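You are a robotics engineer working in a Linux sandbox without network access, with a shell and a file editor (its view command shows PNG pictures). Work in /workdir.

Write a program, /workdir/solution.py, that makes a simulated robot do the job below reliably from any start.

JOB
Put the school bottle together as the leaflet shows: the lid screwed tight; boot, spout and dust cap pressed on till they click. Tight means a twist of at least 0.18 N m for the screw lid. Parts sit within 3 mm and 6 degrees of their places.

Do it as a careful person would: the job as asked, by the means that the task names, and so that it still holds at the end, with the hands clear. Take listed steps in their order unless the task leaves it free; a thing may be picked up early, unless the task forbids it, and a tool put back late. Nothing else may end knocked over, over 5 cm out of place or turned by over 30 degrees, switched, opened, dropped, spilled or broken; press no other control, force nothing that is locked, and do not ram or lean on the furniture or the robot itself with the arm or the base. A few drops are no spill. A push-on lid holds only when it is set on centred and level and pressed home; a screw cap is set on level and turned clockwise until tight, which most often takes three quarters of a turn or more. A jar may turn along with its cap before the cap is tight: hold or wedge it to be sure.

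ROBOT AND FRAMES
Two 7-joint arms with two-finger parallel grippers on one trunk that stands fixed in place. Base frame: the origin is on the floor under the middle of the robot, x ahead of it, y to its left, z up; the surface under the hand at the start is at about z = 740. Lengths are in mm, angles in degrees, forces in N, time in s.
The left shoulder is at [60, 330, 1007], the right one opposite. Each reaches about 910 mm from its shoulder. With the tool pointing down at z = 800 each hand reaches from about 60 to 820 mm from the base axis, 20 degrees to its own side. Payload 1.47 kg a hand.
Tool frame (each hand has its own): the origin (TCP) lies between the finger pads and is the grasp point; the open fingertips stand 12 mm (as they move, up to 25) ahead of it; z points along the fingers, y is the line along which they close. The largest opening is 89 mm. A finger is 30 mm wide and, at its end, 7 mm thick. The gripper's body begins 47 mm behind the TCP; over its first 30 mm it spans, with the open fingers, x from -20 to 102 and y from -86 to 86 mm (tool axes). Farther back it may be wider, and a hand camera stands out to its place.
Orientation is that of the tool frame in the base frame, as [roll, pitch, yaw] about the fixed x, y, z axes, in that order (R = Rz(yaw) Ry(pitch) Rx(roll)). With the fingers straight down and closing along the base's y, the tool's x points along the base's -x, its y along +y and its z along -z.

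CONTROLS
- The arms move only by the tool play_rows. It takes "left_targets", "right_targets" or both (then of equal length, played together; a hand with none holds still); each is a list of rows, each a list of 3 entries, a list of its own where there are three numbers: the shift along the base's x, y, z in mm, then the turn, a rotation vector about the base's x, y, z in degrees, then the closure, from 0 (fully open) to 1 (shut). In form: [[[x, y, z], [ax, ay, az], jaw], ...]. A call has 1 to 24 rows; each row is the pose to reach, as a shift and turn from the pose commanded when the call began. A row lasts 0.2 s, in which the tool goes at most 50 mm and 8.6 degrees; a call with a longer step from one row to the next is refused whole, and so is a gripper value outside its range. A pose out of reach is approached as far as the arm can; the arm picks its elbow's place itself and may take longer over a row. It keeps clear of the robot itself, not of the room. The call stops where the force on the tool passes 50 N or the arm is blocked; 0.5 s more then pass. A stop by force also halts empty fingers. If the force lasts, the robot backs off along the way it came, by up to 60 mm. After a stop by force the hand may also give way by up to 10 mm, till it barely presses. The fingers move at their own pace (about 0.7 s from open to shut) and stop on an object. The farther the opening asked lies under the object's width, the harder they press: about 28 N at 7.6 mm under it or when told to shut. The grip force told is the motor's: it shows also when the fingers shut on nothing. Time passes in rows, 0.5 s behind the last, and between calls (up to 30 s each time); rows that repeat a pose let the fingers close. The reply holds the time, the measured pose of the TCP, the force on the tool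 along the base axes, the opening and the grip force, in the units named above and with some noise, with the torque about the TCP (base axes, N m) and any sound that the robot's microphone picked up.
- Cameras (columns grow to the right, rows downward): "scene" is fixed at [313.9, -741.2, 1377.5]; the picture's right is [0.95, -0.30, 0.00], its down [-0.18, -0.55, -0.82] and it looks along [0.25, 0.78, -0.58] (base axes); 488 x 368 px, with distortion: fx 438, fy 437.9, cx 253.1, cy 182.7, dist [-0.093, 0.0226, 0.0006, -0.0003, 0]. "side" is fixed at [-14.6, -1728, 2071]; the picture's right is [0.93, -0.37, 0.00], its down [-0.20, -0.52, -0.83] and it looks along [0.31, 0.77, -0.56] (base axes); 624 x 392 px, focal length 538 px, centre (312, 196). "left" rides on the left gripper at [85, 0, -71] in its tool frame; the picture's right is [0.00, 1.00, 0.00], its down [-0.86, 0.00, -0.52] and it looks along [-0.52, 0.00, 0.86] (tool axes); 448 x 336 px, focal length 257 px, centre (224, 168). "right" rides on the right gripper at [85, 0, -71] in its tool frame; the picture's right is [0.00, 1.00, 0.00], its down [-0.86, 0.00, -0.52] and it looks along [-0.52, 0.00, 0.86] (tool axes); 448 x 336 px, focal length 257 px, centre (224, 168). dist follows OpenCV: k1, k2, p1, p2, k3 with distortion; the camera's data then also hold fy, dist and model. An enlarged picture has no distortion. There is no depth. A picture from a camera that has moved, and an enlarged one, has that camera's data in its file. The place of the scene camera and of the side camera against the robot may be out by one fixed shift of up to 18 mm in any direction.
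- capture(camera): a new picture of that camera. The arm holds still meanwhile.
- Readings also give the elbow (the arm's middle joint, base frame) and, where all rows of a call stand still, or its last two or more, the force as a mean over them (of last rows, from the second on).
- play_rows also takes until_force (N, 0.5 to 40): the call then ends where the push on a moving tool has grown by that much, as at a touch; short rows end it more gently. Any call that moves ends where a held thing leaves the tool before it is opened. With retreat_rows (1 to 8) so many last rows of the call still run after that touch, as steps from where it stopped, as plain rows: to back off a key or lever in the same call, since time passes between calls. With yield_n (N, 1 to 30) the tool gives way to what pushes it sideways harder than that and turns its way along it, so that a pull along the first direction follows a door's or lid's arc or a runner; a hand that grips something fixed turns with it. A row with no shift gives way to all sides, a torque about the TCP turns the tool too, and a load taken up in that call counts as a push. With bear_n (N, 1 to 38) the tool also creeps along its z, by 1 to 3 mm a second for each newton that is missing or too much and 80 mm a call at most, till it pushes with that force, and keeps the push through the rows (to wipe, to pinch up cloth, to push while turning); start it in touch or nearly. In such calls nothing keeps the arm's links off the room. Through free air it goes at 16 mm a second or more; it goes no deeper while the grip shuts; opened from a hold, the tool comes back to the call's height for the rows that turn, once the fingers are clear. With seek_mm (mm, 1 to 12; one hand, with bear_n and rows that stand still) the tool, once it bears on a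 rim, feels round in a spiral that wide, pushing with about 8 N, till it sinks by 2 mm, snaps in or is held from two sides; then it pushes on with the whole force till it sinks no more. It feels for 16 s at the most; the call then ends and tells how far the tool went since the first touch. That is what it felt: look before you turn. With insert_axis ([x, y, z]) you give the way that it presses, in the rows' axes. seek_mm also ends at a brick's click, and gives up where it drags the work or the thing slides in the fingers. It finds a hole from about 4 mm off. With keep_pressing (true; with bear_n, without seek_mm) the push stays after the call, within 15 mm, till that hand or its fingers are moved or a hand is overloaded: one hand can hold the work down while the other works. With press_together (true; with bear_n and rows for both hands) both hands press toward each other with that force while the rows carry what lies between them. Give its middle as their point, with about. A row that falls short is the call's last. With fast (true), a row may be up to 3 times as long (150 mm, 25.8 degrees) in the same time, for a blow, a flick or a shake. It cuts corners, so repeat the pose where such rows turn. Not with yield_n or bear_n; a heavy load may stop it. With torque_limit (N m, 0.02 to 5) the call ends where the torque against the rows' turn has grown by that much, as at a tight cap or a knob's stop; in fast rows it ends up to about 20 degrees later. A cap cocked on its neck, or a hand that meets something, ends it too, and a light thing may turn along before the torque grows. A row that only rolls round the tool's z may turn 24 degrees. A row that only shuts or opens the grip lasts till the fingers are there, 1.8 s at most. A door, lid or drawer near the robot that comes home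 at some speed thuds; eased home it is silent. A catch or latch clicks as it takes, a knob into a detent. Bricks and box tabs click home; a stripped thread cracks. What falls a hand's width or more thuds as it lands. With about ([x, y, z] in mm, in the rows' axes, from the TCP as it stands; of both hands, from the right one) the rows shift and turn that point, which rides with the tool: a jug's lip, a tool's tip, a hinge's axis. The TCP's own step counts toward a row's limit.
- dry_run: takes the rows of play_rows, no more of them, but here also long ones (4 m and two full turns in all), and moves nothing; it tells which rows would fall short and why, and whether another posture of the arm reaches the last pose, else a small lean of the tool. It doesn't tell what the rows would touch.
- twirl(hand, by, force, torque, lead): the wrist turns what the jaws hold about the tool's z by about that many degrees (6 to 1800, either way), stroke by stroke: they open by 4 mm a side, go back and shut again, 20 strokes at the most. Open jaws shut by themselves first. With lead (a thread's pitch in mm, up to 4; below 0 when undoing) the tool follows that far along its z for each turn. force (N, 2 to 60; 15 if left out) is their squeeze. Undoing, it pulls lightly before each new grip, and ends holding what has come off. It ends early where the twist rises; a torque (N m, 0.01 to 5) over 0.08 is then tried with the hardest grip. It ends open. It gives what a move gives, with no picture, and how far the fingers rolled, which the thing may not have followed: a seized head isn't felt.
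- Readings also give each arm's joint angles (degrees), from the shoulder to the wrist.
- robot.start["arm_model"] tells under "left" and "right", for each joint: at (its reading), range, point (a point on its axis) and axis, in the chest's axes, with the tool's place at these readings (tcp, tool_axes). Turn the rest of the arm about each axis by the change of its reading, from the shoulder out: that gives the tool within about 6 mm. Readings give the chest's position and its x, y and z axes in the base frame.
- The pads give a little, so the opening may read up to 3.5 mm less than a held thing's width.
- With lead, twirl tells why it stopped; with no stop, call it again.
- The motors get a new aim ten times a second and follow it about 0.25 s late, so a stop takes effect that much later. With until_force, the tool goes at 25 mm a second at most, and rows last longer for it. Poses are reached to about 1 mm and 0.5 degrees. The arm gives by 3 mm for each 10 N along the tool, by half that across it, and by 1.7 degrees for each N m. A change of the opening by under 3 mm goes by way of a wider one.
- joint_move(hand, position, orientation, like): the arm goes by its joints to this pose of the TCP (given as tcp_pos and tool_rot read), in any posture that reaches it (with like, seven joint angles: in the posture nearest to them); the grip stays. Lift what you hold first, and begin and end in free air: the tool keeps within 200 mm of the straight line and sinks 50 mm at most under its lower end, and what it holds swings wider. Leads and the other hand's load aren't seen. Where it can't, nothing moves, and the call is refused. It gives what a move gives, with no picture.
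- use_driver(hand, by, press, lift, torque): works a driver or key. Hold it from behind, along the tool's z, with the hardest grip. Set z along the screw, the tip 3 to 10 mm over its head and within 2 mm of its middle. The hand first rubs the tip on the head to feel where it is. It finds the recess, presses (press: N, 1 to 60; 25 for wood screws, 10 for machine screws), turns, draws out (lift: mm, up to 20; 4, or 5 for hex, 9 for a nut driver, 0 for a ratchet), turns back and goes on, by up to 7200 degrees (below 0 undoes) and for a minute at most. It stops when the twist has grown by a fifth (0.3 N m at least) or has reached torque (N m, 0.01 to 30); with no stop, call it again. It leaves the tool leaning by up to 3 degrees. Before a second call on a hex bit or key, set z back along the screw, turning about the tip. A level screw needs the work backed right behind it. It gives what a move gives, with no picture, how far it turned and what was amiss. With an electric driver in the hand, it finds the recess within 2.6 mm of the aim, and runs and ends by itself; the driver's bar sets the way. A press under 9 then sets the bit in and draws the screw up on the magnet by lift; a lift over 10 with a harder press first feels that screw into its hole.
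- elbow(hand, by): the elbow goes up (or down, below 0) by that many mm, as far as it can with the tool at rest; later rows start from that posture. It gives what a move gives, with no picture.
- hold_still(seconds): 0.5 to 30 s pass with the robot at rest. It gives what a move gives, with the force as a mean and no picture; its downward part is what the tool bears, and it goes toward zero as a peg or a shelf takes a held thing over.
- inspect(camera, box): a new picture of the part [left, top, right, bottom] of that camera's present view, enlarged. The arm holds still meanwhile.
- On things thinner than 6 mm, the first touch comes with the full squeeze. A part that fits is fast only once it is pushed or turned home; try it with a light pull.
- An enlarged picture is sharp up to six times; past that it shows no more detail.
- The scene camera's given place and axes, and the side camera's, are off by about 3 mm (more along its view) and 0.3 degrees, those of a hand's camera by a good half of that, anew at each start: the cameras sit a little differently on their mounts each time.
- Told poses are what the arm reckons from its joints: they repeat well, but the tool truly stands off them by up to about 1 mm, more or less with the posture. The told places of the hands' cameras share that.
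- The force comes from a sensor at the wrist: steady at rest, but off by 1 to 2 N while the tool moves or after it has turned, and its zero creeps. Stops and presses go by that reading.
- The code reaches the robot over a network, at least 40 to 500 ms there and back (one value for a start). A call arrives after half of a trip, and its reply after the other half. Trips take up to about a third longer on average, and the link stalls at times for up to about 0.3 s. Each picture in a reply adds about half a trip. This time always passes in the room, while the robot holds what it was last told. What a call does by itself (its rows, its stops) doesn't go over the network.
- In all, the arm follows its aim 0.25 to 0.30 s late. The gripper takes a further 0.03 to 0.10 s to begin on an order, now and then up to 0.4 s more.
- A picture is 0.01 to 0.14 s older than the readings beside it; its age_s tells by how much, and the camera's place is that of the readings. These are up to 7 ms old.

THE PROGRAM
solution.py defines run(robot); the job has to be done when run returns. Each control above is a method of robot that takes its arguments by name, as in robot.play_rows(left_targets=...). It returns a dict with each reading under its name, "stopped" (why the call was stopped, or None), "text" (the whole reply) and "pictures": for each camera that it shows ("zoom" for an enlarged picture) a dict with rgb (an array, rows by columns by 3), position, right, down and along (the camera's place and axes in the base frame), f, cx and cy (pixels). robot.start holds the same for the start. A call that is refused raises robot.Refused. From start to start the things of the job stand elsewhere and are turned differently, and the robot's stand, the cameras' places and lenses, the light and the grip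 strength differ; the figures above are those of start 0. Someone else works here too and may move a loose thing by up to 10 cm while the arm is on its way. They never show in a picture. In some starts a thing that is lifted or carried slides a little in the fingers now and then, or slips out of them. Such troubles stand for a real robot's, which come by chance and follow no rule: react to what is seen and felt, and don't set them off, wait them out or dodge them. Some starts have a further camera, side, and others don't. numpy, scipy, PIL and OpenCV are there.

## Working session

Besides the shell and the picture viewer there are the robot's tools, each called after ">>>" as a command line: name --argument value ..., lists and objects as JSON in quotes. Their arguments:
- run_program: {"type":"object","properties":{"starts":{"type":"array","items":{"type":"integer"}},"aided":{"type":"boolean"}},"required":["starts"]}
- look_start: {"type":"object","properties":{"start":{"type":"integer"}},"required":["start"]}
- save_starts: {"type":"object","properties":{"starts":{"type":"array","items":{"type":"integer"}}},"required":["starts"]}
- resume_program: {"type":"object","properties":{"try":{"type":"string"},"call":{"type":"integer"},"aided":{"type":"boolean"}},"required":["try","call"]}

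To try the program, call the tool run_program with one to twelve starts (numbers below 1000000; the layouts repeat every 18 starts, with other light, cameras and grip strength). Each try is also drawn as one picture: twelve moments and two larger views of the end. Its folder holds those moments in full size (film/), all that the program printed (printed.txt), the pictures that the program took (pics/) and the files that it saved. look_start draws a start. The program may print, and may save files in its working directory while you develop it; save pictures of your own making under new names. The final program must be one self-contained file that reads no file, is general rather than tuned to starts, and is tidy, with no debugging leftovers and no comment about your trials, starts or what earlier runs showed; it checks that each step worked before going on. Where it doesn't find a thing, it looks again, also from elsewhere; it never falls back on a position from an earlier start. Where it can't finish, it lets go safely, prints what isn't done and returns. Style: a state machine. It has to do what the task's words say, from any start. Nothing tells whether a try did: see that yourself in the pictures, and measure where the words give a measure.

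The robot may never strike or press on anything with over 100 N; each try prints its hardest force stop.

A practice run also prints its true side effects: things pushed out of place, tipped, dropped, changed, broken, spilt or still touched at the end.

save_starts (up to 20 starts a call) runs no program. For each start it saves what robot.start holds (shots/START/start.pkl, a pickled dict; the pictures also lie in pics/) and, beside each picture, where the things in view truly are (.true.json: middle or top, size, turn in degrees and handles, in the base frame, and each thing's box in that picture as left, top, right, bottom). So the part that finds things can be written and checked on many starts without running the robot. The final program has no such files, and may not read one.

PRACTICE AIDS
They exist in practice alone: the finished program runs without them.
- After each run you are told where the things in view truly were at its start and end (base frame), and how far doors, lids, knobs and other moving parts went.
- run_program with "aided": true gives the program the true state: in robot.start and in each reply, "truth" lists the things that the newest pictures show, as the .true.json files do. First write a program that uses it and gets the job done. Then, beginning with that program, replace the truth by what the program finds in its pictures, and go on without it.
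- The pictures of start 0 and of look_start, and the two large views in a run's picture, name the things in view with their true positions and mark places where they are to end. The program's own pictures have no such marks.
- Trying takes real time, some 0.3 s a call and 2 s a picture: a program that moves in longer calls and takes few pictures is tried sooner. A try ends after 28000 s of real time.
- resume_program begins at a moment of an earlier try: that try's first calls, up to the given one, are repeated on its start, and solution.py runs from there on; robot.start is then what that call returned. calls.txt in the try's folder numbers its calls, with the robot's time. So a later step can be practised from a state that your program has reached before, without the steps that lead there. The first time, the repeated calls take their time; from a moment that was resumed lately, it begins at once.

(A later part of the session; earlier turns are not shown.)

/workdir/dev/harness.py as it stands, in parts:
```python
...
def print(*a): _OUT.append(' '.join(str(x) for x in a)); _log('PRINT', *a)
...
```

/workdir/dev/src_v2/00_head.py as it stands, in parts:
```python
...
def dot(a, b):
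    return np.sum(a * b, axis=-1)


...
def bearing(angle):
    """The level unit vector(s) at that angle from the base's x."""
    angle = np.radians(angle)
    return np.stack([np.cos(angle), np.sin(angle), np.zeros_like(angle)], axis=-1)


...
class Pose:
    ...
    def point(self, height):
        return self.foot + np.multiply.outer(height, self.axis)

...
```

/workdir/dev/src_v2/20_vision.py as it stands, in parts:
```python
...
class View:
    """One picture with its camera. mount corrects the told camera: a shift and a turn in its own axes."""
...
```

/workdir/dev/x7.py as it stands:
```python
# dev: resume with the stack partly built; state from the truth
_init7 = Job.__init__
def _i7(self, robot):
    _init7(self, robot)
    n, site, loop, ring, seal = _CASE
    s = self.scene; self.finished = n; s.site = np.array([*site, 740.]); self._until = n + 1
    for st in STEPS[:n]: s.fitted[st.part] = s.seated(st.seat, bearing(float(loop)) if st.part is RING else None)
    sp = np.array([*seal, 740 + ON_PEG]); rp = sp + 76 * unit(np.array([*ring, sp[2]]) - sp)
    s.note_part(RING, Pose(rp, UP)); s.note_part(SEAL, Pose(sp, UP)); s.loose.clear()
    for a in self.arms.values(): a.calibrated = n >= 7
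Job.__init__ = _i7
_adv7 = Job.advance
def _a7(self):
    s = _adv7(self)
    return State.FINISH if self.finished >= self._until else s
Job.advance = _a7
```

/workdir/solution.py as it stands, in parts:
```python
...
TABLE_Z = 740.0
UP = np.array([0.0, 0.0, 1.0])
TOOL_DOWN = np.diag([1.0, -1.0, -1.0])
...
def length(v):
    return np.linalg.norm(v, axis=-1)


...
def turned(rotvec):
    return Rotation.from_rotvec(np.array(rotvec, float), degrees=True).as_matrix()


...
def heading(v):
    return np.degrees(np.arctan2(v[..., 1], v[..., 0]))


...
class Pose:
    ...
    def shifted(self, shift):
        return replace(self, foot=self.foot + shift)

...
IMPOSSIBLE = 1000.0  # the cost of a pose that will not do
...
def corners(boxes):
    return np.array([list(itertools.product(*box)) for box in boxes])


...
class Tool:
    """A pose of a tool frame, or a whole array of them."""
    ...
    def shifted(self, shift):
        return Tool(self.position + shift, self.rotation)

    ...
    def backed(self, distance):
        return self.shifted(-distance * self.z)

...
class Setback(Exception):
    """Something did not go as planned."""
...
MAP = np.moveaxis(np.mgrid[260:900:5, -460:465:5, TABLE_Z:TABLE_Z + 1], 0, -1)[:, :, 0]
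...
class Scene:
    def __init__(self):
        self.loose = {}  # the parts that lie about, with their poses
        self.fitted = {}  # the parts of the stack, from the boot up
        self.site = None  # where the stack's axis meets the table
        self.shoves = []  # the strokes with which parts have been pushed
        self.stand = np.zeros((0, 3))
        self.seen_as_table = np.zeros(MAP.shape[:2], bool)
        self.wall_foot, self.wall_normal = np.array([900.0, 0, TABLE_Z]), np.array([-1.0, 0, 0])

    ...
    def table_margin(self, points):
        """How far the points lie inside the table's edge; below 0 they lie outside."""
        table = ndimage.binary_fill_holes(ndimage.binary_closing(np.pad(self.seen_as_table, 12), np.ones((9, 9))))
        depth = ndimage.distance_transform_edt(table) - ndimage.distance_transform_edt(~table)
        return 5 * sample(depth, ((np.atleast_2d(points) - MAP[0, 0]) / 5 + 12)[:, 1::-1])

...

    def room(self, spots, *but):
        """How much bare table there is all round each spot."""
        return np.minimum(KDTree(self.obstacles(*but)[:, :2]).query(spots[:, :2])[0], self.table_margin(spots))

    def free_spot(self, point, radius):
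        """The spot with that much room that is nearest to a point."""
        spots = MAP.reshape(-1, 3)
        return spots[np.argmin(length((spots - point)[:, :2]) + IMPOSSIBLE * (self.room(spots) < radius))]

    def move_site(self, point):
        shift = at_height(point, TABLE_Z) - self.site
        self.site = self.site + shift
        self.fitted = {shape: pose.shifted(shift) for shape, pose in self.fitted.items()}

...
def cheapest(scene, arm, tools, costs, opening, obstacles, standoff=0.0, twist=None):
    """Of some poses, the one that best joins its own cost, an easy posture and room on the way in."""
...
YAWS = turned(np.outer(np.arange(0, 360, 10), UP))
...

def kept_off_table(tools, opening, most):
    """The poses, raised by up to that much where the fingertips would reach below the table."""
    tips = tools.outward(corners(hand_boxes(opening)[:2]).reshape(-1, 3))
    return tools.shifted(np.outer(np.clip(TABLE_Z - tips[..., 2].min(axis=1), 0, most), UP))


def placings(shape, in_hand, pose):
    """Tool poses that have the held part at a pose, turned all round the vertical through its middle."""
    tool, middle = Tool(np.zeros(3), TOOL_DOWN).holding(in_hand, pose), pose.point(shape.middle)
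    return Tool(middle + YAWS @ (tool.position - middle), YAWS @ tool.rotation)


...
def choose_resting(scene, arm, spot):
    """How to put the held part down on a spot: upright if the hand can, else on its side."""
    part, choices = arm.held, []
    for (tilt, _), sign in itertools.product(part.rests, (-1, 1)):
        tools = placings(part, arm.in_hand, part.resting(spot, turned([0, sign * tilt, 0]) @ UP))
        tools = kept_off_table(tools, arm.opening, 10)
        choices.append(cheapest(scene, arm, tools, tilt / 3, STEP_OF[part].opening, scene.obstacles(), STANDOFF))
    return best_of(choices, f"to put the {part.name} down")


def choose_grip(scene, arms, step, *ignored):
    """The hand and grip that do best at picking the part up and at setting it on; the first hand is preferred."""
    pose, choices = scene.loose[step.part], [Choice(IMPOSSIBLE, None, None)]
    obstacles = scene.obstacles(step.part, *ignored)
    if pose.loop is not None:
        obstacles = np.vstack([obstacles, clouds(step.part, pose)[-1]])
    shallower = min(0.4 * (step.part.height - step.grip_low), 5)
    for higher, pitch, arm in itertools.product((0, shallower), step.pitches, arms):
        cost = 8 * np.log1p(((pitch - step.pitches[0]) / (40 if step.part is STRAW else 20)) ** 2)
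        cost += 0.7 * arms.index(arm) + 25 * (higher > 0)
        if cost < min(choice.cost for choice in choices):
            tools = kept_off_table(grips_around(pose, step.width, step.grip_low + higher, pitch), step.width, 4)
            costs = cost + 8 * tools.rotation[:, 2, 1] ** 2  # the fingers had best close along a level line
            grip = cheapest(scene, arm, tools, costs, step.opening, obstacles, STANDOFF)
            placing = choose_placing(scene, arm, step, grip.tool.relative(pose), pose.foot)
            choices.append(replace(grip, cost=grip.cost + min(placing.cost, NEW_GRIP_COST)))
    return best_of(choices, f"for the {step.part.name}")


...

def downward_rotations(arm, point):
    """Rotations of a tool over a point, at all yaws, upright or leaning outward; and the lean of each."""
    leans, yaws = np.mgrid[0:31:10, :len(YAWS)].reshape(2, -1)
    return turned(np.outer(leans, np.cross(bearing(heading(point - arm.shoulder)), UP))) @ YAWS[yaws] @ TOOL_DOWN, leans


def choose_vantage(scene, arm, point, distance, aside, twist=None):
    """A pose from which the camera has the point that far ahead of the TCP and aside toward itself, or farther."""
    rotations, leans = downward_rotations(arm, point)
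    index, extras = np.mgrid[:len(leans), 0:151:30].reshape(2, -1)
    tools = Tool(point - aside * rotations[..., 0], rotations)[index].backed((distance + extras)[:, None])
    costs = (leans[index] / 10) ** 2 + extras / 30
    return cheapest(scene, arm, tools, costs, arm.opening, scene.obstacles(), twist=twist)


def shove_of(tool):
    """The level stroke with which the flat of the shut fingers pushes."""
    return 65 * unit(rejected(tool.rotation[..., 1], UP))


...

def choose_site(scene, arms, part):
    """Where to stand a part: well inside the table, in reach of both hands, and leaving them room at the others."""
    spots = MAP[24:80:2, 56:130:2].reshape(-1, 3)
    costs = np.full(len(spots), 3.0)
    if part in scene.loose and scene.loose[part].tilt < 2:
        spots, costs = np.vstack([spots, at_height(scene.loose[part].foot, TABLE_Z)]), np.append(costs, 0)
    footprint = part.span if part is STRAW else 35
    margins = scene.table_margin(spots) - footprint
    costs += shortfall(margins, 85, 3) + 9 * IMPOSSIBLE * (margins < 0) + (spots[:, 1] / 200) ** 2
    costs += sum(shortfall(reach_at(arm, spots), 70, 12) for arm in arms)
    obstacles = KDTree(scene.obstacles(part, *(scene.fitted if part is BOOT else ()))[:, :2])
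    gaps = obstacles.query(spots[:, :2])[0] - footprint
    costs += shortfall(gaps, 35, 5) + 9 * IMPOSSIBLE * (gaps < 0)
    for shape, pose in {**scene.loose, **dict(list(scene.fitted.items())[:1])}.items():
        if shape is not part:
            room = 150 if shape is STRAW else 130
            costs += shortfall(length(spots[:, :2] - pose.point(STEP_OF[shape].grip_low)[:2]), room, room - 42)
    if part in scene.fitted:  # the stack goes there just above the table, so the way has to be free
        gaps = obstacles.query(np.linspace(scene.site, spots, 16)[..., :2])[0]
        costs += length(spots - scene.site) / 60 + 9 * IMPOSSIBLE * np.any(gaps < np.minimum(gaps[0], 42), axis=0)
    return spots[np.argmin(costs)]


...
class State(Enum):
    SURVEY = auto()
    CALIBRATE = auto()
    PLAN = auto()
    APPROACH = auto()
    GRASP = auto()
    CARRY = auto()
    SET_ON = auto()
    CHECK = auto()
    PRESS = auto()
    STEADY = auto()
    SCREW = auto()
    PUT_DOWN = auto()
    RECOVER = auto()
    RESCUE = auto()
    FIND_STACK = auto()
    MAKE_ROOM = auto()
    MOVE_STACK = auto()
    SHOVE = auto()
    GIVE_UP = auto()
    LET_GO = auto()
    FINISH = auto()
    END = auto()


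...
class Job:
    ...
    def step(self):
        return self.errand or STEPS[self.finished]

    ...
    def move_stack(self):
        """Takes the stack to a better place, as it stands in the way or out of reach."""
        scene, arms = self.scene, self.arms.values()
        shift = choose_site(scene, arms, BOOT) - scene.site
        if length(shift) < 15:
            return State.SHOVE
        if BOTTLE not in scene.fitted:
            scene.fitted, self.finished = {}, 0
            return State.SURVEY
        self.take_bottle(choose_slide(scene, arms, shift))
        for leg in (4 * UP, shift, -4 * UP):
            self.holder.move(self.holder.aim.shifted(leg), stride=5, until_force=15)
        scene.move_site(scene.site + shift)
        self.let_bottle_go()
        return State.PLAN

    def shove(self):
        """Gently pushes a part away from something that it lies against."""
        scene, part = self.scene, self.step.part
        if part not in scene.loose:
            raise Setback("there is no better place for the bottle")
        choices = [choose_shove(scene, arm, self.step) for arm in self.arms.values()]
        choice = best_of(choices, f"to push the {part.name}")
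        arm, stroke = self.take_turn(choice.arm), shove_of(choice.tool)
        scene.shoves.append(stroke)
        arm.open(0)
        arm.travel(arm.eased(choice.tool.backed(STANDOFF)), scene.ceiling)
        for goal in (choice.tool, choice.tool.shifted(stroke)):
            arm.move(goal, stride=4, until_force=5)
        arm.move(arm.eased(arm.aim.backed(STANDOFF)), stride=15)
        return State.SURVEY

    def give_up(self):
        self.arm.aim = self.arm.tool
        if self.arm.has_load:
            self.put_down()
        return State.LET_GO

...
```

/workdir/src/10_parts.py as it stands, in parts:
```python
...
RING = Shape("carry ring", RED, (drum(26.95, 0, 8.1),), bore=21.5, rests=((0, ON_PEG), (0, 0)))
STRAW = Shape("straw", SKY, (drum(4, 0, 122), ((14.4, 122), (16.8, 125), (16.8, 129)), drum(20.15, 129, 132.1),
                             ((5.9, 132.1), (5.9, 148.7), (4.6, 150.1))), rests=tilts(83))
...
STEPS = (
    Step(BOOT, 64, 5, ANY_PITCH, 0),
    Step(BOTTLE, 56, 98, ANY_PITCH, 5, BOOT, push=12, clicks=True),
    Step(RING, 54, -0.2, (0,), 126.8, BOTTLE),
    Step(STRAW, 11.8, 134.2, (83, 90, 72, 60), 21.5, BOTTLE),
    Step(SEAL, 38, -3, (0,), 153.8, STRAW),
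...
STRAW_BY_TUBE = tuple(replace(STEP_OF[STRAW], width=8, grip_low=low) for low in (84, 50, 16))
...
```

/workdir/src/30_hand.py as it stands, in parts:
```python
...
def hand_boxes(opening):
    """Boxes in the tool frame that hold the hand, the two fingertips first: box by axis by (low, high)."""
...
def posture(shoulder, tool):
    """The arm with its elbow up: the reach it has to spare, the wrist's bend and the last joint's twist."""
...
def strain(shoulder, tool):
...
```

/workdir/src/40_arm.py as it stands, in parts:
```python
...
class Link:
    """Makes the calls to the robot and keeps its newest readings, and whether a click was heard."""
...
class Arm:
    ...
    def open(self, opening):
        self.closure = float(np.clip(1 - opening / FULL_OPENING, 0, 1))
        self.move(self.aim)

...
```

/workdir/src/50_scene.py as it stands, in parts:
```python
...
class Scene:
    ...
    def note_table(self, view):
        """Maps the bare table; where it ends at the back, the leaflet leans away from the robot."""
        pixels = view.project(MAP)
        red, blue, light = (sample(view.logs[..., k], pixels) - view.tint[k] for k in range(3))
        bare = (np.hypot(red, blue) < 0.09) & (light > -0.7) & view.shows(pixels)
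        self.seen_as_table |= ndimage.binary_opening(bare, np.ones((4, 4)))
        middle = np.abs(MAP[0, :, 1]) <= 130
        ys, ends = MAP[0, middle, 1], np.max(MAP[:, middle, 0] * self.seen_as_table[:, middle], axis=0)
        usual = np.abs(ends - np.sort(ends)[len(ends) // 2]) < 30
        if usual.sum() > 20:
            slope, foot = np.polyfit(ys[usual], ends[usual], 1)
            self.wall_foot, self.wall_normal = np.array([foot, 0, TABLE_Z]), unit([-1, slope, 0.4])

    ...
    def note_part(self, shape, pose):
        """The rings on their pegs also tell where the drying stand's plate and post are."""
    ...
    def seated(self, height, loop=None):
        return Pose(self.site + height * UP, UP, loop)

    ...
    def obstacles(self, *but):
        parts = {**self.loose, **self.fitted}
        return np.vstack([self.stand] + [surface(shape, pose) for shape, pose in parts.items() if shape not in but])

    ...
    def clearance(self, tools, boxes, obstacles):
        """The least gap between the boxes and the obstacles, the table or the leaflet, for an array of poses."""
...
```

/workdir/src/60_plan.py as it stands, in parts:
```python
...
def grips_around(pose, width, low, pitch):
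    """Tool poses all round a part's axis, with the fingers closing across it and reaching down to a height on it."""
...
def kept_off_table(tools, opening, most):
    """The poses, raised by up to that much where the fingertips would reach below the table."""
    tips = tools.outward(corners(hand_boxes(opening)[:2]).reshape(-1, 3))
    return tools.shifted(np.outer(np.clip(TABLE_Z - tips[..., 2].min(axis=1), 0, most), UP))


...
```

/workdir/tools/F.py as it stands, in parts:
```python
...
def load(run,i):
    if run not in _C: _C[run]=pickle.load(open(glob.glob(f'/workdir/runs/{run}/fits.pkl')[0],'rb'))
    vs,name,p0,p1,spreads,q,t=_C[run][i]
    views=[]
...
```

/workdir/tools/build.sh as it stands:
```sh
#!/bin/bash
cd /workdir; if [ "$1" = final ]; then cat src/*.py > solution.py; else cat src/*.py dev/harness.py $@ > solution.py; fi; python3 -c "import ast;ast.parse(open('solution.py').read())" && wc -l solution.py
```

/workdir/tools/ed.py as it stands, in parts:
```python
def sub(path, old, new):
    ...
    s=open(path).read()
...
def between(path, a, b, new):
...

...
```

```bash
cd /workdir; ls runs/053_start215/pics | tr '\n' ' '; cat runs/053_start215/pics/420_left.json; sed -n 1,90p src/20_vision.py; cat src/40_arm.py
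```

```text
415_zoom.json 415_zoom.png 420_left.json 420_left.png 421_zoom.json 421_zoom.png 422_zoom.json 422_zoom.png 423_zoom.json 423_zoom.png 424_zoom.json 424_zoom.png 429_right.json 429_right.png 430_zoom.json 430_zoom.png 433_zoom.json 433_zoom.png 438_zoom.json 438_zoom.png 443_zoom.json 443_zoom.png 447_zoom.json 447_zoom.png 450_zoom.json 450_zoom.png 454_zoom.json 454_zoom.png 458_zoom.json 458_zoom.png 461_zoom.json 461_zoom.png 465_zoom.json 465_zoom.png 468_zoom.json 468_zoom.png 473_left.json 473_left.png 474_zoom.json 474_zoom.png 475_zoom.json 475_zoom.png 476_zoom.json 476_zoom.png 477_zoom.json 477_zoom.png 483_right.json 483_right.png 484_zoom.json 484_zoom.png 498_left.json 498_left.png 499_zoom.json 499_zoom.png 500_zoom.json 500_zoom.png 501_zoom.json 501_zoom.png 502_zoom.json 502_zoom.png 507_right.json 507_right.png 508_zoom.json 508_zoom.png 521_left.json 521_left.png 522_zoom.json 522_zoom.png 523_zoom.json 523_zoom.png 524_zoom.json 524_zoom.png 525_zoom.json 525_zoom.png 530_right.json 530_right.png 531_zoom.json 531_zoom.png 545_left.json 545_left.png 546_zoom.json 546_zoom.png 547_zoom.json 547_zoom.png 548_zoom.json 548_zoom.png 549_zoom.json 549_zoom.png 555_right.json 555_right.png 556_zoom.json 556_zoom.png 569_left.json 569_left.png 570_zoom.json 570_zoom.png 571_zoom.json 571_zoom.png 572_zoom.json 572_zoom.png 573_zoom.json 573_zoom.png 579_right.json 579_right.png 580_zoom.json 580_zoom.png 587_right.json 587_right.png 588_zoom.json 588_zoom.png 591_right.json 591_right.png 592_zoom.json 592_zoom.png 597_left.json 597_left.png 598_zoom.json 598_zoom.png 599_zoom.json 599_zoom.png 600_zoom.json 600_zoom.png 601_zoom.json 601_zoom.png 607_right.json 607_right.png 608_zoom.json 608_zoom.png 615_right.json 615_right.png 616_zoom.json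 616_zoom.png 619_right.json 619_right.png 620_zoom.json 620_zoom.png 621_zoom.json 621_zoom.png 626_left.json 626_left.png 627_zoom.json 627_zoom.png 628_zoom.json 628_zoom.png 629_zoom.json 629_zoom.png 630_zoom.json 630_zoom.png 635_right.json 635_right.png 636_zoom.json 636_zoom.png {"position": [519.8, 316.7, 1169.7], "right": [1.0, -0.002, 0.003], "down": [-0.0032, -0.8527, 0.5225], "along": [0.0015, -0.5225, -0.8527], "f": 257.4, "cx": 224.0, "cy": 168.0, "age_s": 0.051}# ---------------------------------------------------------------- pictures

FAIR_FIT, GOOD_FIT, SURE_FIT = 0.45, 0.55, 0.8  # shares of a part's outline that are found in their place


class View:
    """One picture with its camera. mount corrects the told camera: a shift and a turn in its own axes."""

    def __init__(self, picture, tint=None, mount=np.zeros(6)):
        self.rgb = np.asarray(picture["rgb"], np.float32)
        self.size = np.array(self.rgb.shape[1::-1])
        self.focal = picture["f"]
        self.centre = np.array([picture["cx"], picture["cy"]]) - 0.5
        self.told_position = np.asarray(picture["position"], float)
        self.told_axes = np.column_stack([picture[k] for k in ("right", "down", "along")])
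        self.hidden = np.zeros(self.rgb.shape[:2], np.uint8)
        self.maps = {}
        self.remount(mount)
        self.tint = self.table_tint() if tint is None else tint

    def remount(self, mount):
        self.position = self.told_position + self.told_axes @ mount[:3]
        self.axes = self.told_axes @ turned(mount[3:])

    def project(self, points):
        local = (points - self.position) @ self.axes
        return self.centre + self.focal * local[..., :2] / np.maximum(local[..., 2:], 5.0)

    def rays(self, pixels):
        return (np.asarray(pixels, float) - self.centre) / self.focal @ self.axes[:, :2].T + self.axes[:, 2]

    def on_level(self, pixels, z):
        """Where the pixels' rays meet the level z."""
        rays = self.rays(pixels)
        return self.position + rays * (z - self.position[2]) / np.minimum(rays[..., 2:], -1e-3)

    def scale(self, point):
        """Pixels to the mm at a point."""
        return self.focal / max((point - self.position) @ self.axes[:, 2], 5.0)

    def shows(self, pixels, margin=2):
        inside = np.all((pixels >= margin) & (pixels <= self.size - 1 - margin), axis=-1)
        return inside & (sample(self.hidden, pixels, order=0) == 0)

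    def hull_mask(self, clouds):
        """The pixels that the convex hulls of some clouds of points cover."""
        mask = np.zeros(self.rgb.shape[:2], np.uint8)
        for cloud in clouds:
            pixels = np.clip(self.project(cloud.reshape(-1, 3)), -2000, 2000)
            cv2.fillConvexPoly(mask, cv2.convexHull(np.round(pixels * 8).astype(np.int32)), 1, shift=3)
        return mask

    @cached_property
    def logs(self):
        """log(red / green), log(blue / green) and log(green) of each pixel."""
        logs = np.log(cv2.GaussianBlur(self.rgb, (0, 0), 0.9) + 8)
        return np.dstack([logs[..., 0] - logs[..., 1], logs[..., 2] - logs[..., 1], logs[..., 1]])

    def table_tint(self):
        """The usual colour of the table ahead of the robot, in this camera."""
        grid = np.mgrid[430:720:6, -200:150:6, TABLE_Z:TABLE_Z + 1].reshape(3, -1).T
        pixels = self.project(grid)
        columns, rows = np.round(pixels[self.shows(pixels)]).astype(int).T
        return np.median(self.logs[rows, columns] if len(rows) > 50 else self.logs.reshape(-1, 3), axis=0)

    def likeness(self, colour):
        """How much each pixel has that colour: 0 for not at all, 1 for fully."""
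        if colour not in self.maps:
            red, blue, light = np.moveaxis(self.logs - self.tint.astype(np.float32), -1, 0)
            strength = np.hypot(red, blue)
            off_hue = np.abs(wrap(np.degrees(np.arctan2(blue, red)) - colour.hue))
            like = np.clip(strength / colour.strength, 0, 1) * np.clip(3.5 - 3 * off_hue / colour.spread, 0, 1)
            if colour is WHITE:
                like = self.whiteness(red, blue, light)
            if colour.or_dark:
                like = 0.7 * like - 1.5 * np.minimum(light, -0.1)
            self.maps[colour] = like.astype(np.float32)
        return self.maps[colour]

    def patches(self, shape):
        """The pixels that have the part's colour."""
        gap = 13 if shape.colour is YELLOW else 1  # the bottle's print cuts its colour in two
        coloured = (self.likeness(shape.colour) > 0.5).astype(np.uint8) & (1 - self.hidden)
        return cv2.morphologyEx(coloured, cv2.MORPH_CLOSE, np.ones((gap, gap), np.uint8))

    def whiteness(self, red, blue, light):
        """White differs little from the pale table, so it is judged against what lies around it."""
        plain = (np.hypot(red - 0.06, blue + 0.06) < 0.26) & (light > -0.8)
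        cell = int(np.clip(9 * self.scale(self.on_level(self.size / 2, TABLE_Z)), 3, 40))

# ---------------------------------------------------------------- driving the arms

MOST_ROWS = 21  # in a call; with more, a row's turn could pass half a circle


class Setback(Exception):
    """Something did not go as planned."""


class NoRoom(Setback):
    """No hand can get where it is needed."""


class OutOfReach(Setback):
    """The arm has stopped short of its goal."""


class Link:
    """Makes the calls to the robot and keeps its newest readings, and whether a click was heard."""

    def __init__(self, robot):
        self.robot = robot
        self.readings = dict(robot.start)
        self.clicked = False
        self.at_rest = True

    def call(self, control, **arguments):
        self.at_rest = control in ("hold_still", "capture", "inspect")
        try:
            reply = getattr(self.robot, control)(**arguments)
        except self.robot.Refused as refusal:
            raise Setback(f"{control} was refused: {refusal}") from refusal
        self.readings.update(reply)
        self.clicked |= bool(re.search("^heard.*(snap|click)", reply["text"], re.MULTILINE))
        return reply


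class Arm:
    def __init__(self, link, side):
        self.link, self.side = link, side
        self.sign = 1 if side == "left" else -1
        start = link.readings
        self.shoulder = start["chest position"] + np.dot(start["arm_model"][side]["point"][0], start["chest axes"])
        self.aim = self.tool  # the pose last commanded; under load the tool stands off it
        self.closure = float(np.clip(1 - self.opening / FULL_OPENING, 0, 1))
        self.mount, self.tint, self.calibrated = np.zeros(6), None, False
        self.held, self.in_hand = None, None  # the part in the fingers, and its pose in the tool frame
        self.held_width = 0.0

    def reading(self, name):
        return np.array(self.link.readings[f"{self.side}_{name}"], float)

    @property
    def tool(self):
        return Tool(self.reading("tcp_pos"),
                    Rotation.from_euler("xyz", self.reading("tool_rot"), degrees=True).as_matrix())

    @property
    def opening(self):
        return float(self.reading("width"))

    @property
    def twist(self):
        return self.sign * self.reading("joint angles")[6]

    @property
    def wound_up(self):
        return abs(self.reading("joint angles")[2]) > 70

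    @property
    def load(self):
        return self.tool.carried(self.in_hand)

    @property
    def droop(self):
        """How far a load that sticks out sideways may turn between the pads, about the tool's y."""
        return 40.0 * round(self.in_hand.axis[0])

    @property
    def boxes(self):
        """Boxes in the tool frame that hold the hand and its load."""
        boxes = hand_boxes(self.opening)
        if self.held:
            drooping = self.in_hand.moved(turned([0, self.droop, 0]), 0)
            points = np.vstack([surface(self.held, pose) for pose in (self.in_hand, drooping)])
            boxes = np.vstack([boxes, [np.column_stack([points.min(axis=0), points.max(axis=0)])]])
        return boxes

    @property
    def push(self):
        return self.reading("contact_force")[2]

    @property
    def has_load(self):
        return self.held is not None and self.opening > 3 and self.reading("grip_force") > 5

    @property
    def slipped(self):
        """Whether the part has left the fingers, or they have caught it again where it is narrower."""
        return self.held is not None and abs(self.opening - self.held_width) > 3

    def grips(self, width):
        return -4 < self.opening - width < 2.5 and self.reading("grip_force") > 5

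    def play(self, path, **options):
        rows = [[(position - self.aim.position).tolist(), rotvec_of(rotation @ self.aim.rotation.T).tolist(),
                 self.closure] for position, rotation in zip(path.position, path.rotation)]
        reply = self.link.call("play_rows", **{f"{self.side}_targets": rows}, **options)
        fell_short = bool(reply["stopped"]) or "out of reach" in reply["text"]
        self.aim = self.tool if fell_short else path[-1]
        if reply["stopped"]:
            raise Setback(reply["stopped"].split(";")[0])
        if self.slipped:
            raise Setback(f"the {self.held.name} has slipped")
        return not fell_short

    def route(self, start, goal, stride=40.0):
        """The straight path that rolls the tool the way round which the last joint allows."""
        def worst_twist(turns):
            twists = np.unwrap(np.r_[self.twist, posture(self.shoulder, paths[turns])[2]], period=360)
            return np.abs(twists[1:]).max() + 12 * abs(turns)

        paths = {turns: path_between(start, goal, turns, stride) for turns in (0, -1, 1)}
        return paths[min(paths, key=worst_twist)]

    def move(self, goal, stride=40.0, **options):
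        for _ in range(6):
            path = self.route(self.aim, goal, stride)
            if self.play(path[:MOST_ROWS], **options) and len(path.position) <= MOST_ROWS:
                return
        raise OutOfReach(f"the {self.side} hand does not reach where it should")

    def follow(self, waypoints):
        legs = [path_between(start, end) for start, end in zip([self.aim] + waypoints, waypoints)]
        path = Tool(np.vstack([leg.position for leg in legs]), np.vstack([leg.rotation for leg in legs]))
        for first in range(0, len(path.position), MOST_ROWS):
            rows = path[first:first + MOST_ROWS]
            if not self.play(rows):
                self.move(rows[-1])
        self.raise_elbow()

    def raise_elbow(self):
        """The elbow drifts sideways as the tool turns, while all plans reckon with it on top."""
        drift = abs(wrap(posture(self.shoulder, self.tool)[2] - self.twist))
        if drift > 14 and abs(self.reading("joint angles")[0]) < 135:
            self.link.call("elbow", hand=self.side, by=300)
            self.aim = self.tool

    def unwind(self, goal):
        """Goes by the joints to a posture with the elbow on top; the hand must be in free air."""
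        twist = posture(self.shoulder, goal)[2]
        like = np.array([-self.sign * heading(goal.position - self.shoulder), -40, 0, 130, 0, 85, self.sign * twist])
        angles = Rotation.from_matrix(goal.rotation).as_euler("xyz", degrees=True)
        self.link.call("joint_move", hand=self.side, position=goal.position.tolist(), orientation=angles.tolist(),
                       like=like.tolist())
        self.aim = self.tool

    def nudge(self, goal, lowering=None):
        """Takes out a good half of what the tool is off its goal; with lowering, it goes down by that instead."""
        shift = 0.55 * (goal.position - self.tool.position)
        if lowering is not None:
            shift[2] = -lowering
        turn = turned(0.55 * rotvec_of(goal.rotation @ self.tool.rotation.T))
        self.move(Tool(self.aim.position + shift, turn @ self.aim.rotation))

    def settle(self, goal):
        for _ in range(4):
            off = length(goal.position - self.tool.position)
            if off > 3.2:
                raise Setback(f"something keeps the {self.side} hand off its aim")
            if off < 0.75:
                return
            self.nudge(goal)

    def eased(self, tool):
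        """The pose itself, or leaning outward just enough to come within reach."""
        outward = bearing(heading(tool.position - self.shoulder))
        for lean in range(0, 37, 4):
            leaning = Tool(tool.position, turned(lean * np.cross(outward, UP)) @ tool.rotation)
            if posture(self.shoulder, leaning)[0] > 18:
                break
        return leaning

    def travel(self, goal, ceiling):
        """Up, across with hand and load above the ceiling, and down."""
        start = self.aim = self.tool
        points = corners(self.boxes).reshape(-1, 3)
        rotations = np.vstack([self.route(start, goal).rotation, [start.rotation]])
        level = ceiling + 20 - np.min(rotations[:, 2] @ points.T)
        for end in (start, goal):
            if end.position[2] < level - 6:
                self.move(self.eased(Tool(at_height(end.position, level), end.rotation)))
        self.move(goal)
        self.raise_elbow()

    def open(self, opening):
        self.closure = float(np.clip(1 - opening / FULL_OPENING, 0, 1))
        self.move(self.aim)

    def twirl(self, **options):
        """True if the turning was stopped early."""
        reply = self.link.call("twirl", hand=self.side, **options)
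        self.aim = self.tool
        return bool(reply["stopped"])

    def release(self, opening, distance):
        """Takes the load off, opens and backs away; level fingers first rise off what they may rest on."""
        self.held = self.in_hand = None
        self.move(self.tool)
        self.open(opening)
        self.move(self.aim.shifted(5 * length(self.aim.z[:2]) * UP))
        self.move(self.aim.backed(distance), stride=15)

    def look(self, point=None, span=None, at_load=False):
        """A picture of the hand's camera once the arm is at rest, enlarged on a ball if one is given."""
        if not self.link.at_rest:
            self.link.call("hold_still", seconds=0.5)
        if point is None:
            picture = self.link.call("capture", camera=self.side)["pictures"][self.side]
        else:
            local = (self.tool.inward(point)[0] - CAMERA_PLACE) @ CAMERA_AXES
            depth = max(local[2], 30)
            half = CAMERA_SIZE / 2 * np.clip(2 * CAMERA_FOCAL * span / depth / CAMERA_SIZE[1], 0.2, 1)
            middle = np.clip(CAMERA_SIZE / 2 + CAMERA_FOCAL * local[:2] / depth, half, CAMERA_SIZE - half)
            box = np.round(np.r_[middle - half, middle + half]).astype(int).tolist()
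            picture = self.link.call("inspect", camera=self.side, box=box)["pictures"]["zoom"]
        view = View(picture, self.tint, self.mount)
        self.tint = view.tint
        if not at_load:
            screens = list(corners(hand_boxes(self.opening)[:6] + [-1.5, 1.5]))
            screens += clouds(self.held, self.in_hand) if self.held else []
            view.hidden = view.hull_mask(self.tool.outward(screen) for screen in screens)
        return view

    def look_at(self, shape, pose, margin=10, **options):
        return self.look(pose.point(shape.middle), (LOOP_REACH if shape is RING else shape.span) + margin, **options)
```

```bash
cd /workdir/tools; cat > t17.py <<'E'
from F import *
run='053_start215'
sc=Scene()
for n in ('420_left','429_right'):
    p=json.load(open(f'/workdir/runs/{run}/pics/{n}.json'));p['rgb']=np.array(Image.open(f'/workdir/runs/{run}/pics/{n}.png').convert('RGB'))
    sc.note_table(View(p)); print(sc.wall_foot,sc.wall_normal)
for i in (0,1,7,13,17):
    v,sh,p0,p1,*_=load(run,i); sc.note_part(sh,p1)
sc.site=np.array([570,0,740.])
for st in STEPS[:3]: sc.fitted[st.part]=sc.seated(st.seat,bearing(0.) if st.part is RING else None)
P=sc.loose[STRAW];print(P, P.point(130), dot(P.point(np.array([0,16,50,84,130,150]))-sc.wall_foot,sc.wall_normal))
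class R: start=pickle.load(open(glob.glob('/workdir/shots/*/start.pkl')[0],'rb'))
L=Link(R); arms=[Arm(L,'left'),Arm(L,'right')]
for st in STRAW_BY_TUBE:
  for a in arms:
    for pitch in st.pitches:
        t=kept_off_table(grips_around(P,st.width,st.grip_low,pitch),st.width,4)
        s=strain(a.shoulder,t); g=sc.clearance(t,hand_boxes(st.opening),sc.obstacles(STRAW))
        k=np.argsort(-g)[:4]
        print(st.grip_low,a.side,pitch,g[k],s[k],posture(a.shoulder,t)[0][k])
Image.fromarray((sc.seen_as_table*255).astype(np.uint8)).resize((740,512),0).save('/workdir/view/a.png')
E
python3 t17.py
```

```text
[747.26   0.   740.  ] [-0.93 -0.07  0.37]
[761.3   0.  740. ] [-0.92 -0.09  0.37]
Pose(foot=array([720.32, 199.9 , 744.99]), axis=array([ 0.18, -0.98,  0.1 ]), loop=None) [744.12  72.74 757.87] [20.86 20.21 18.84 17.47 15.62 14.82]
84 left 83 [ -7.34 -18.46 -22.33 -28.86] [   0.   1004.54    0.83 1022.03] [ 43.87   5.92  76.06 -35.09]
84 left 90 [ -6.42 -17.23 -28.05 -57.98] [   0.07    1.32 1014.   1041.31] [ 60.15  21.61 -19.86 -62.84]
84 left 72 [-10.25 -20.86 -30.36 -57.96] [   2.51 1014.66 1039.23 1077.13] [  14.65  -21.27  -60.21 -100.52]
84 left 60 [-15.21 -23.94 -31.52 -57.88] [1014.23 1033.83 1064.18 1105.77] [ -20.35  -53.06  -88.18 -124.55]
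84 right 83 [ -7.34 -18.46 -22.33 -28.86] [1022.73 1053.71 1006.01 1100.51] [ -36.28  -77.26    0.78 -120.41]
84 right 90 [ -6.42 -17.23 -28.05 -57.98] [1030.81 1066.09 1117.49 1184.55] [ -48.81  -90.08 -133.43 -177.36]
84 right 72 [-10.25 -20.86 -30.36 -57.96] [1014.49 1039.17 1078.31 1131.81] [ -20.91  -60.14 -101.58 -143.69]
84 right 60 [-15.21 -23.94 -31.52 -57.88] [1009.98 1029.03 1060.01 1103.01] [ -10.54  -46.21  -83.94 -122.39]
50 left 83 [-15.32 -17.09 -27.23 -57.99] [   0.      1.26 1013.98 1041.5 ] [ 60.8   22.06 -19.82 -63.07]
50 left 90 [-15.32 -15.86 -25.97 -57.98] [   0.27    0.05 1008.23 1031.44] [ 75.88  36.44  -5.89 -49.71]
50 left 72 [-15.29 -19.01 -27.82 -74.22] [   0.18 1007.32 1026.97 1060.23] [ 33.14  -3.29 -43.1  -84.17]
50 left 60 [ -21.33  -57.01  -57.01 -138.24] [1021.   1046.54 1006.22 1083.5 ] [ -33.31  -69.15    0.11 -106.21]
50 right 83 [-15.32 -17.09 -27.23 -57.99] [1031.62 1066.25 1116.44 1181.8 ] [ -49.97  -90.23 -132.65 -175.73]
50 right 90 [-15.32 -15.86 -25.97 -57.98] [1041.96 1081.22 1136.4  1206.87] [ -63.65 -104.2  -146.86 -190.13]
50 right 72 [-15.29 -19.01 -27.82 -74.22] [1020.66 1048.39 1090.32 1146.25] [ -32.73  -71.3  -112.06 -153.49]
50 right 60 [ -21.33  -57.01  -57.01 -138.24] [1035.56 1068.61 1014.27 1113.38] [ -55.41  -92.53  -20.45 -130.37]
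16 left 83 [ -14.92  -17.39  -24.65 -104.54] [   0.04    0.04 1008.21 1031.53] [ 36.87  76.44  -5.86 -49.84]
16 left 90 [ -13.24  -54.38  -54.38 -143.89] [   0.   1004.33    0.53 1023.64] [ 49.87   6.69  90.2  -37.8 ]
16 left 72 [ -16.64  -91.39  -91.39 -175.33] [   2.77 1017.57    0.   1046.28] [ 13.35 -27.06  50.44 -68.85]
16 left 60 [ -59.2  -158.12 -158.12 -239.34] [1011.64 1032.44    1.79    0.91] [-14.59 -51.13  18.61  47.04]
16 right 83 [ -14.92  -17.39  -24.65 -104.54] [1081.45 1042.94 1135.28 1203.81] [-104.4   -64.85 -146.1  -188.42]
16 right 90 [ -13.24  -54.38  -54.38 -143.89] [1099.35 1158.43 1055.91 1232.44] [-119.48 -161.39  -79.64 -203.89]
16 right 72 [ -16.64  -91.39  -91.39 -175.33] [1059.8  1104.74 1028.84 1163.31] [ -83.72 -123.75  -45.92 -164.47]
16 right 60 [ -59.2  -158.12 -158.12 -239.34] [1043.95 1079.31 1020.18 1006.73] [ -66.08 -102.49  -31.88   -1.49]
```

View /workdir/runs/053_start215/pics/420_left.png

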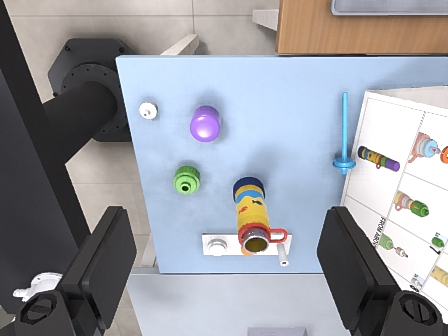

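```bash
cd /workdir/tools; cp -r ../src ../dev/src_v3; cat ed.py; cat > e.py <<'E'
from ed import *
between(L,'def shove_of(tool):','def choose_site(','')
between(J,'    def shove(self):','    def give_up(self):','')
sub(J,'    SHOVE = auto()\n','')
sub(J,'            return State.SHOVE\n','            raise Setback("there is no better place for the bottle")\n')
sub(S,'        self.shoves = []  # the strokes with which parts have been pushed\n','')
between(L,'def downward_rotations(','def choose_site(','''def choose_vantage(scene, arm, point, distance, aside, twist=None):
    """A pose from which the camera has the point that far ahead of the TCP and aside toward itself, or farther."""
    leans, yaws, extras = np.mgrid[0:31:10, :len(YAWS), 0:151:30].reshape(3, -1)
    outward = bearing(heading(point - arm.shoulder))
    rotations = turned(np.outer(leans, np.cross(outward, UP))) @ YAWS[yaws] @ TOOL_DOWN
    tools = Tool(point - aside * rotations[..., 0], rotations).backed((distance + extras)[:, None])
    costs = (leans / 10) ** 2 + extras / 30
    return cheapest(scene, arm, tools, costs, arm.opening, scene.obstacles(), twist=twist)


''')
between(S,'    def room(self','    def move_site(','''    def free_spot(self, point, radius):
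        """The spot with that much bare table all round it that is nearest to a point."""
        spots = MAP.reshape(-1, 3)
        room = np.minimum(KDTree(self.obstacles()[:, :2]).query(spots[:, :2])[0], self.table_margin(spots))
        return spots[np.argmin(length((spots - point)[:, :2]) + IMPOSSIBLE * (room < radius))]

''')
between(L,'def kept_off_table(','def placings(','''def kept_off_table(tools, most, *openings):
    """The poses, raised by up to that much where the fingertips would reach below the table."""
    tips = tools.outward(np.reshape([corners(hand_boxes(opening)[:2]) for opening in openings], (-1, 3)))
    return tools.shifted(np.outer(np.clip(TABLE_Z - tips[..., 2].min(axis=1), 0, most), UP))


''')
sub(L,'kept_off_table(tools, arm.opening, 10)','kept_off_table(tools, 10, arm.opening)')
sub(L,'''            tools = kept_off_table(grips_around(pose, step.width, step.grip_low + higher, pitch), step.width, 4)
''','''            tools = grips_around(pose, step.width, step.grip_low + higher, pitch)
            tools = kept_off_table(tools, 4, step.width, step.opening)
''')
E
python3 e.py; sed -i 's/kept_off_table(grips_around(P,st.width,st.grip_low,pitch),st.width,4)/kept_off_table(grips_around(P,st.width,st.grip_low,pitch),4,st.width,st.opening)/' t17.py; echo "print(choose_errand(sc,arms,STEP_OF[STRAW]).grip_low)" >> t17.py; python3 t17.py | grep -v right; cd ..; tools/build.sh final; python3 tools/lint.py; grep -n "downward_rotations\|\.room(" solution.py
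```

```text
def sub(path, old, new):
    path='/workdir/src/'+{'H':'00_head','P':'10_parts','V':'20_vision','N':'30_hand','A':'40_arm','S':'50_scene','L':'60_plan','J':'70_job'}[path]+'.py' if len(path)==1 else path
    s=open(path).read()
    assert s.count(old)==1, (path, s.count(old), old)
    open(path,'w').write(s.replace(old,new))
def between(path, a, b, new):
    path='/workdir/src/'+{'H':'00_head','P':'10_parts','V':'20_vision','N':'30_hand','A':'40_arm','S':'50_scene','L':'60_plan','J':'70_job'}[path]+'.py'
    s=open(path).read()
    assert s.count(a)==1,(s.count(a),a)
    i=s.index(a); j=len(s) if b is None else s.index(b,i+1)
    open(path,'w').write(s[:i]+new+s[j:])

H,P,V,N,A,S,L,J='HPVNASLJ'
[747.26   0.   740.  ] [-0.93 -0.07  0.37]
[761.3   0.  740. ] [-0.92 -0.09  0.37]
Pose(foot=array([720.32, 199.9 , 744.99]), axis=array([ 0.18, -0.98,  0.1 ]), loop=None) [744.12  72.74 757.87] [20.86 20.21 18.84 17.47 15.62 14.82]
84 left 83 [ -4.13  -6.18  -7.34 -18.46] [   5.44    0.8     0.   1004.54] [97.92 76.15 43.87  5.92]
84 left 90 [ -4.53  -6.39 -16.27 -17.23] [   2.65    0.07 1008.59    1.32] [ 93.4   60.15 112.92  21.61]
84 left 72 [ -6.9   -9.76 -20.86 -29.88] [   0.5     2.51 1014.66 1039.26] [ 45.45  14.65 -21.27 -60.25]
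84 left 60 [-13.26 -23.93 -30.96 -37.13] [1014.22 1033.83 1064.2     4.53] [-20.34 -53.06 -88.2    8.12]
50 left 83 [ -3.98  -5.15 -17.09 -26.68] [   1.38    0.      1.26 1014.  ] [ 93.63  60.81  22.06 -19.86]
50 left 90 [ -3.78 -15.84 -25.41 -42.79] [   0.26    0.05 1008.24    3.61] [ 75.91  36.44  -5.92 109.94]
50 left 72 [ -7.4  -18.99 -27.52 -74.22] [   0.18 1007.32 1026.99 1060.23] [ 33.14  -3.29 -43.12 -84.17]
50 left 60 [ -21.31  -57.01  -57.01 -138.24] [1021.   1046.54 1006.22 1083.5 ] [ -33.31  -69.15    0.11 -106.21]
16 left 83 [ -14.91  -17.39  -24.65 -104.54] [   0.04    0.04 1008.21 1031.53] [ 36.87  76.44  -5.86 -49.84]
16 left 90 [ -13.23  -54.38  -54.38 -143.89] [   0.   1004.33    0.53 1023.64] [ 49.87   6.69  90.2  -37.8 ]
16 left 72 [ -16.64  -91.39  -91.39 -175.33] [   2.77 1017.57    0.   1046.28] [ 13.35 -27.06  50.44 -68.85]
16 left 60 [ -59.2  -158.12 -158.12 -239.34] [1011.64 1032.44    1.79    0.91] [-14.59 -51.13  18.61  47.04]
1899 solution.py
never loaded: ['_', '__getitem__', '__init__']
triple blanks 0
[(1326, '    def run(self):'), (1898, 'def run(robot):'), (1899, '    Job(robot).run()')]Traceback (most recent call last):
  File "/workdir/tools/t17.py", line 22, in <module>
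    print(choose_errand(sc,arms,STEP_OF[STRAW]).grip_low)
          ^^^^^^^^^^^^^^^^^^^^^^^^^^^^^^^^^^^^^^^^^^^^^^
AttributeError: 'NoneType' object has no attribute 'grip_low'
```

```bash
cd /workdir/tools; cat > t18.py <<'E'
from F import *
import os
for run in ['053_start215']+[f'041_start{k}' for k in range(200,212)]:
    sc=Scene()
    fs=sorted([f for f in glob.glob(f'/workdir/runs/{run}/pics/*.json') if ('left' in f or 'right' in f) and not os.path.basename(f).startswith('000')],key=lambda f:int(os.path.basename(f).split('_')[0]))[:2]
    for f in fs:
        p=json.load(open(f));p['rgb']=np.array(Image.open(f[:-4]+'png').convert('RGB'))
        sc.note_table(View(p))
    middle = np.abs(MAP[0, :, 1]) <= 130
    ends=np.max(MAP[:, middle, 0] * sc.seen_as_table[:, middle], axis=0)
    print(run,sc.wall_foot[0].round(),sc.wall_normal[1].round(2),' '.join(str(int(e-700)) for e in ends[::2]))
E
python3 t18.py
```

```text
053_start215 761.0 -0.09 75 70 70 70 70 70 70 70 65 65 65 65 65 65 65 65 65 50 50 50 30 35 35 35 35 35 30
041_start200 800.0 0.04 95 95 95 95 95 95 95 95 100 100 100 100 100 100 100 100 100 100 100 100 105 105 105 105 105 105 195
041_start201 765.0 0.05 55 60 60 60 60 60 60 60 60 65 65 65 65 65 65 65 65 65 65 70 70 70 70 195 195 195 195
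041_start202 813.0 -0.05 120 120 120 115 115 115 115 115 115 115 115 115 115 115 110 110 110 110 110 110 110 105 105 105 105 185 195
041_start203 727.0 -0.04 35 35 30 30 30 30 30 30 30 30 30 30 25 25 25 25 25 25 25 25 25 25 25 25 20 20 20
041_start204 794.0 -0.07 105 100 100 100 100 100 95 95 100 100 100 100 95 95 95 95 95 90 90 90 90 85 85 85 85 85 80
041_start205 766.0 0.05 60 60 60 60 60 60 60 65 65 65 65 65 65 65 65 65 70 70 70 70 70 70 70 70 70 75 75
041_start206 751.0 0.09 40 40 40 40 45 45 45 45 45 50 50 50 50 50 50 55 55 55 55 55 60 60 60 60 60 65 65
041_start207 755.0 -0.0 55 55 55 55 55 55 55 55 55 55 55 55 55 55 55 55 55 55 55 55 55 55 55 55 55 55 55
041_start208 797.0 0.07 195 125 85 85 90 90 90 90 90 90 90 95 95 95 95 100 100 100 100 105 105 105 105 105 105 105 110
041_start209 817.0 -0.05 125 125 125 120 120 120 120 120 120 120 120 120 120 120 120 115 115 115 115 115 115 110 110 110 110 110 110
041_start210 817.0 -0.08 125 125 125 125 125 125 125 120 120 120 120 120 120 120 120 120 115 115 110 110 110 110 105 105 105 105 105
041_start211 749.0 -0.06 55 55 55 55 55 55 55 55 55 50 50 50 50 50 50 50 45 45 45 45 45 45 45 40 40 40 40
```

```bash
cd /workdir/tools; cat > e.py <<'E'
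from ed import *
sub(S,'np.sort(ends)[len(ends) // 2]) < 30','np.sort(ends)[len(ends) // 2]) < 14')
E
python3 e.py; python3 t18.py | cut -c1-30; python3 t17.py | grep -v right | grep -v " 60 \| 72 "; cd ..; echo "_CASE = (3, (570, 0), 1, (489, -160), (578, -160)); MOST_ATTEMPTS = 10" > dev/c.py; tools/build.sh dev/c.py dev/x7.py
```

```text
053_start215 764.0 -0.05 75 70
041_start200 800.0 0.04 95 95 
041_start201 765.0 0.05 55 60 
041_start202 813.0 -0.05 120 1
041_start203 727.0 -0.04 35 35
041_start204 794.0 -0.07 105 1
041_start205 766.0 0.05 60 60 
041_start206 751.0 0.08 40 40 
041_start207 755.0 -0.0 55 55 
041_start208 796.0 0.09 195 12
041_start209 817.0 -0.05 125 1
041_start210 817.0 -0.07 125 1
041_start211 749.0 -0.06 55 55
[741.83   0.   740.  ] [-0.93 -0.04  0.37]
[764.4   0.  740. ] [-0.93 -0.05  0.37]
Pose(foot=array([720.32, 199.9 , 744.99]), axis=array([ 0.18, -0.98,  0.1 ]), loop=None) [744.12  72.74 757.87] [31.76 30.49 27.79 25.09 21.44 19.85]
84 left 83 [  2.43   0.36  -0.83 -11.92] [   5.44    0.8     0.   1004.54] [97.92 76.15 43.87  5.92]
84 left 90 [  2.01   0.12 -10.41 -16.27] [   2.65    0.07    1.32 1008.59] [ 93.4   60.15  21.61 112.92]
50 left 83 [  2.69  -3.44  -9.23 -18.82] [   0.      1.38    1.26 1014.  ] [ 60.81  93.63  22.06 -19.86]
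50 left 90 [  4.07  -7.69 -17.28 -42.79] [   0.26    0.05 1008.24    3.61] [ 75.91  36.44  -5.92 109.94]
16 left 83 [  -5.7   -17.39  -17.39 -104.54] [   0.04    0.04 1008.21 1031.53] [ 36.87  76.44  -5.86 -49.84]
16 left 90 [  -3.75  -54.38  -54.38 -143.89] [   0.   1004.33    0.53 1023.64] [ 49.87   6.69  90.2  -37.8 ]
50
1975 solution.py
```

>>> resume_program --try "050_start215" --call 367 --aided true

```text
start 215: the program ran to its end; ended at 792 s after 153 calls; force stops 0; side effects: none; picture: runs/054_start215/film.png
truly, at the start (base frame, mm): bottle boot middle [617.0, -61.0, 753.0], turned 3.0 degrees; carry ring middle [489.0, -160.0, 762.0], turned -180.0 degrees; drinking straw middle [485.0, -268.0, 753.0], turned 117.0 degrees; sealing ring middle [578.0, -160.0, 760.0], turned 90.0 degrees; school bottle middle [683.0, 84.0, 813.0], turned -14.0 degrees; screw lid middle [446.0, 32.0, 761.0], turned -40.0 degrees; drinking spout middle [391.0, 173.0, 755.0], turned -26.0 degrees; dust cap middle [539.0, 97.0, 764.0], turned 74.0 degrees; drying stand middle [573.0, -160.0, 770.0], turned -90.0 degrees; plait tassel middle [723.0, 372.0, 754.0], turned -90.0 degrees
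truly, at the end (base frame, mm): bottle boot middle [570.0, 0.0, 753.0], turned -177.0 degrees; carry ring middle [583.0, 0.0, 871.0], turned 1.0 degrees; drinking straw middle [570.0, 0.0, 837.0], turned -22.0 degrees; sealing ring middle [578.0, -160.0, 760.0], turned 90.0 degrees; school bottle middle [570.0, 0.0, 818.0], turned 127.0 degrees; screw lid middle [446.0, 32.0, 761.0], turned -40.0 degrees; drinking spout middle [391.0, 173.0, 755.0], turned -26.0 degrees; dust cap middle [488.0, 154.0, 764.0], turned 74.0 degrees
PLAN: no hand finds room or reach for the straw; Not done: sealing ring, lid, spout, dust cap.
```

```bash
cd /workdir; tools/build.sh final; python3 tools/lint.py; grep -n -i "truth\|pickle\|open(\"" solution.py; cp solution.py dev/final_v4.py
```

```text
1899 solution.py
never loaded: ['_', '__getitem__', '__init__']
triple blanks 0
[(1326, '    def run(self):'), (1898, 'def run(robot):'), (1899, '    Job(robot).run()')]
```

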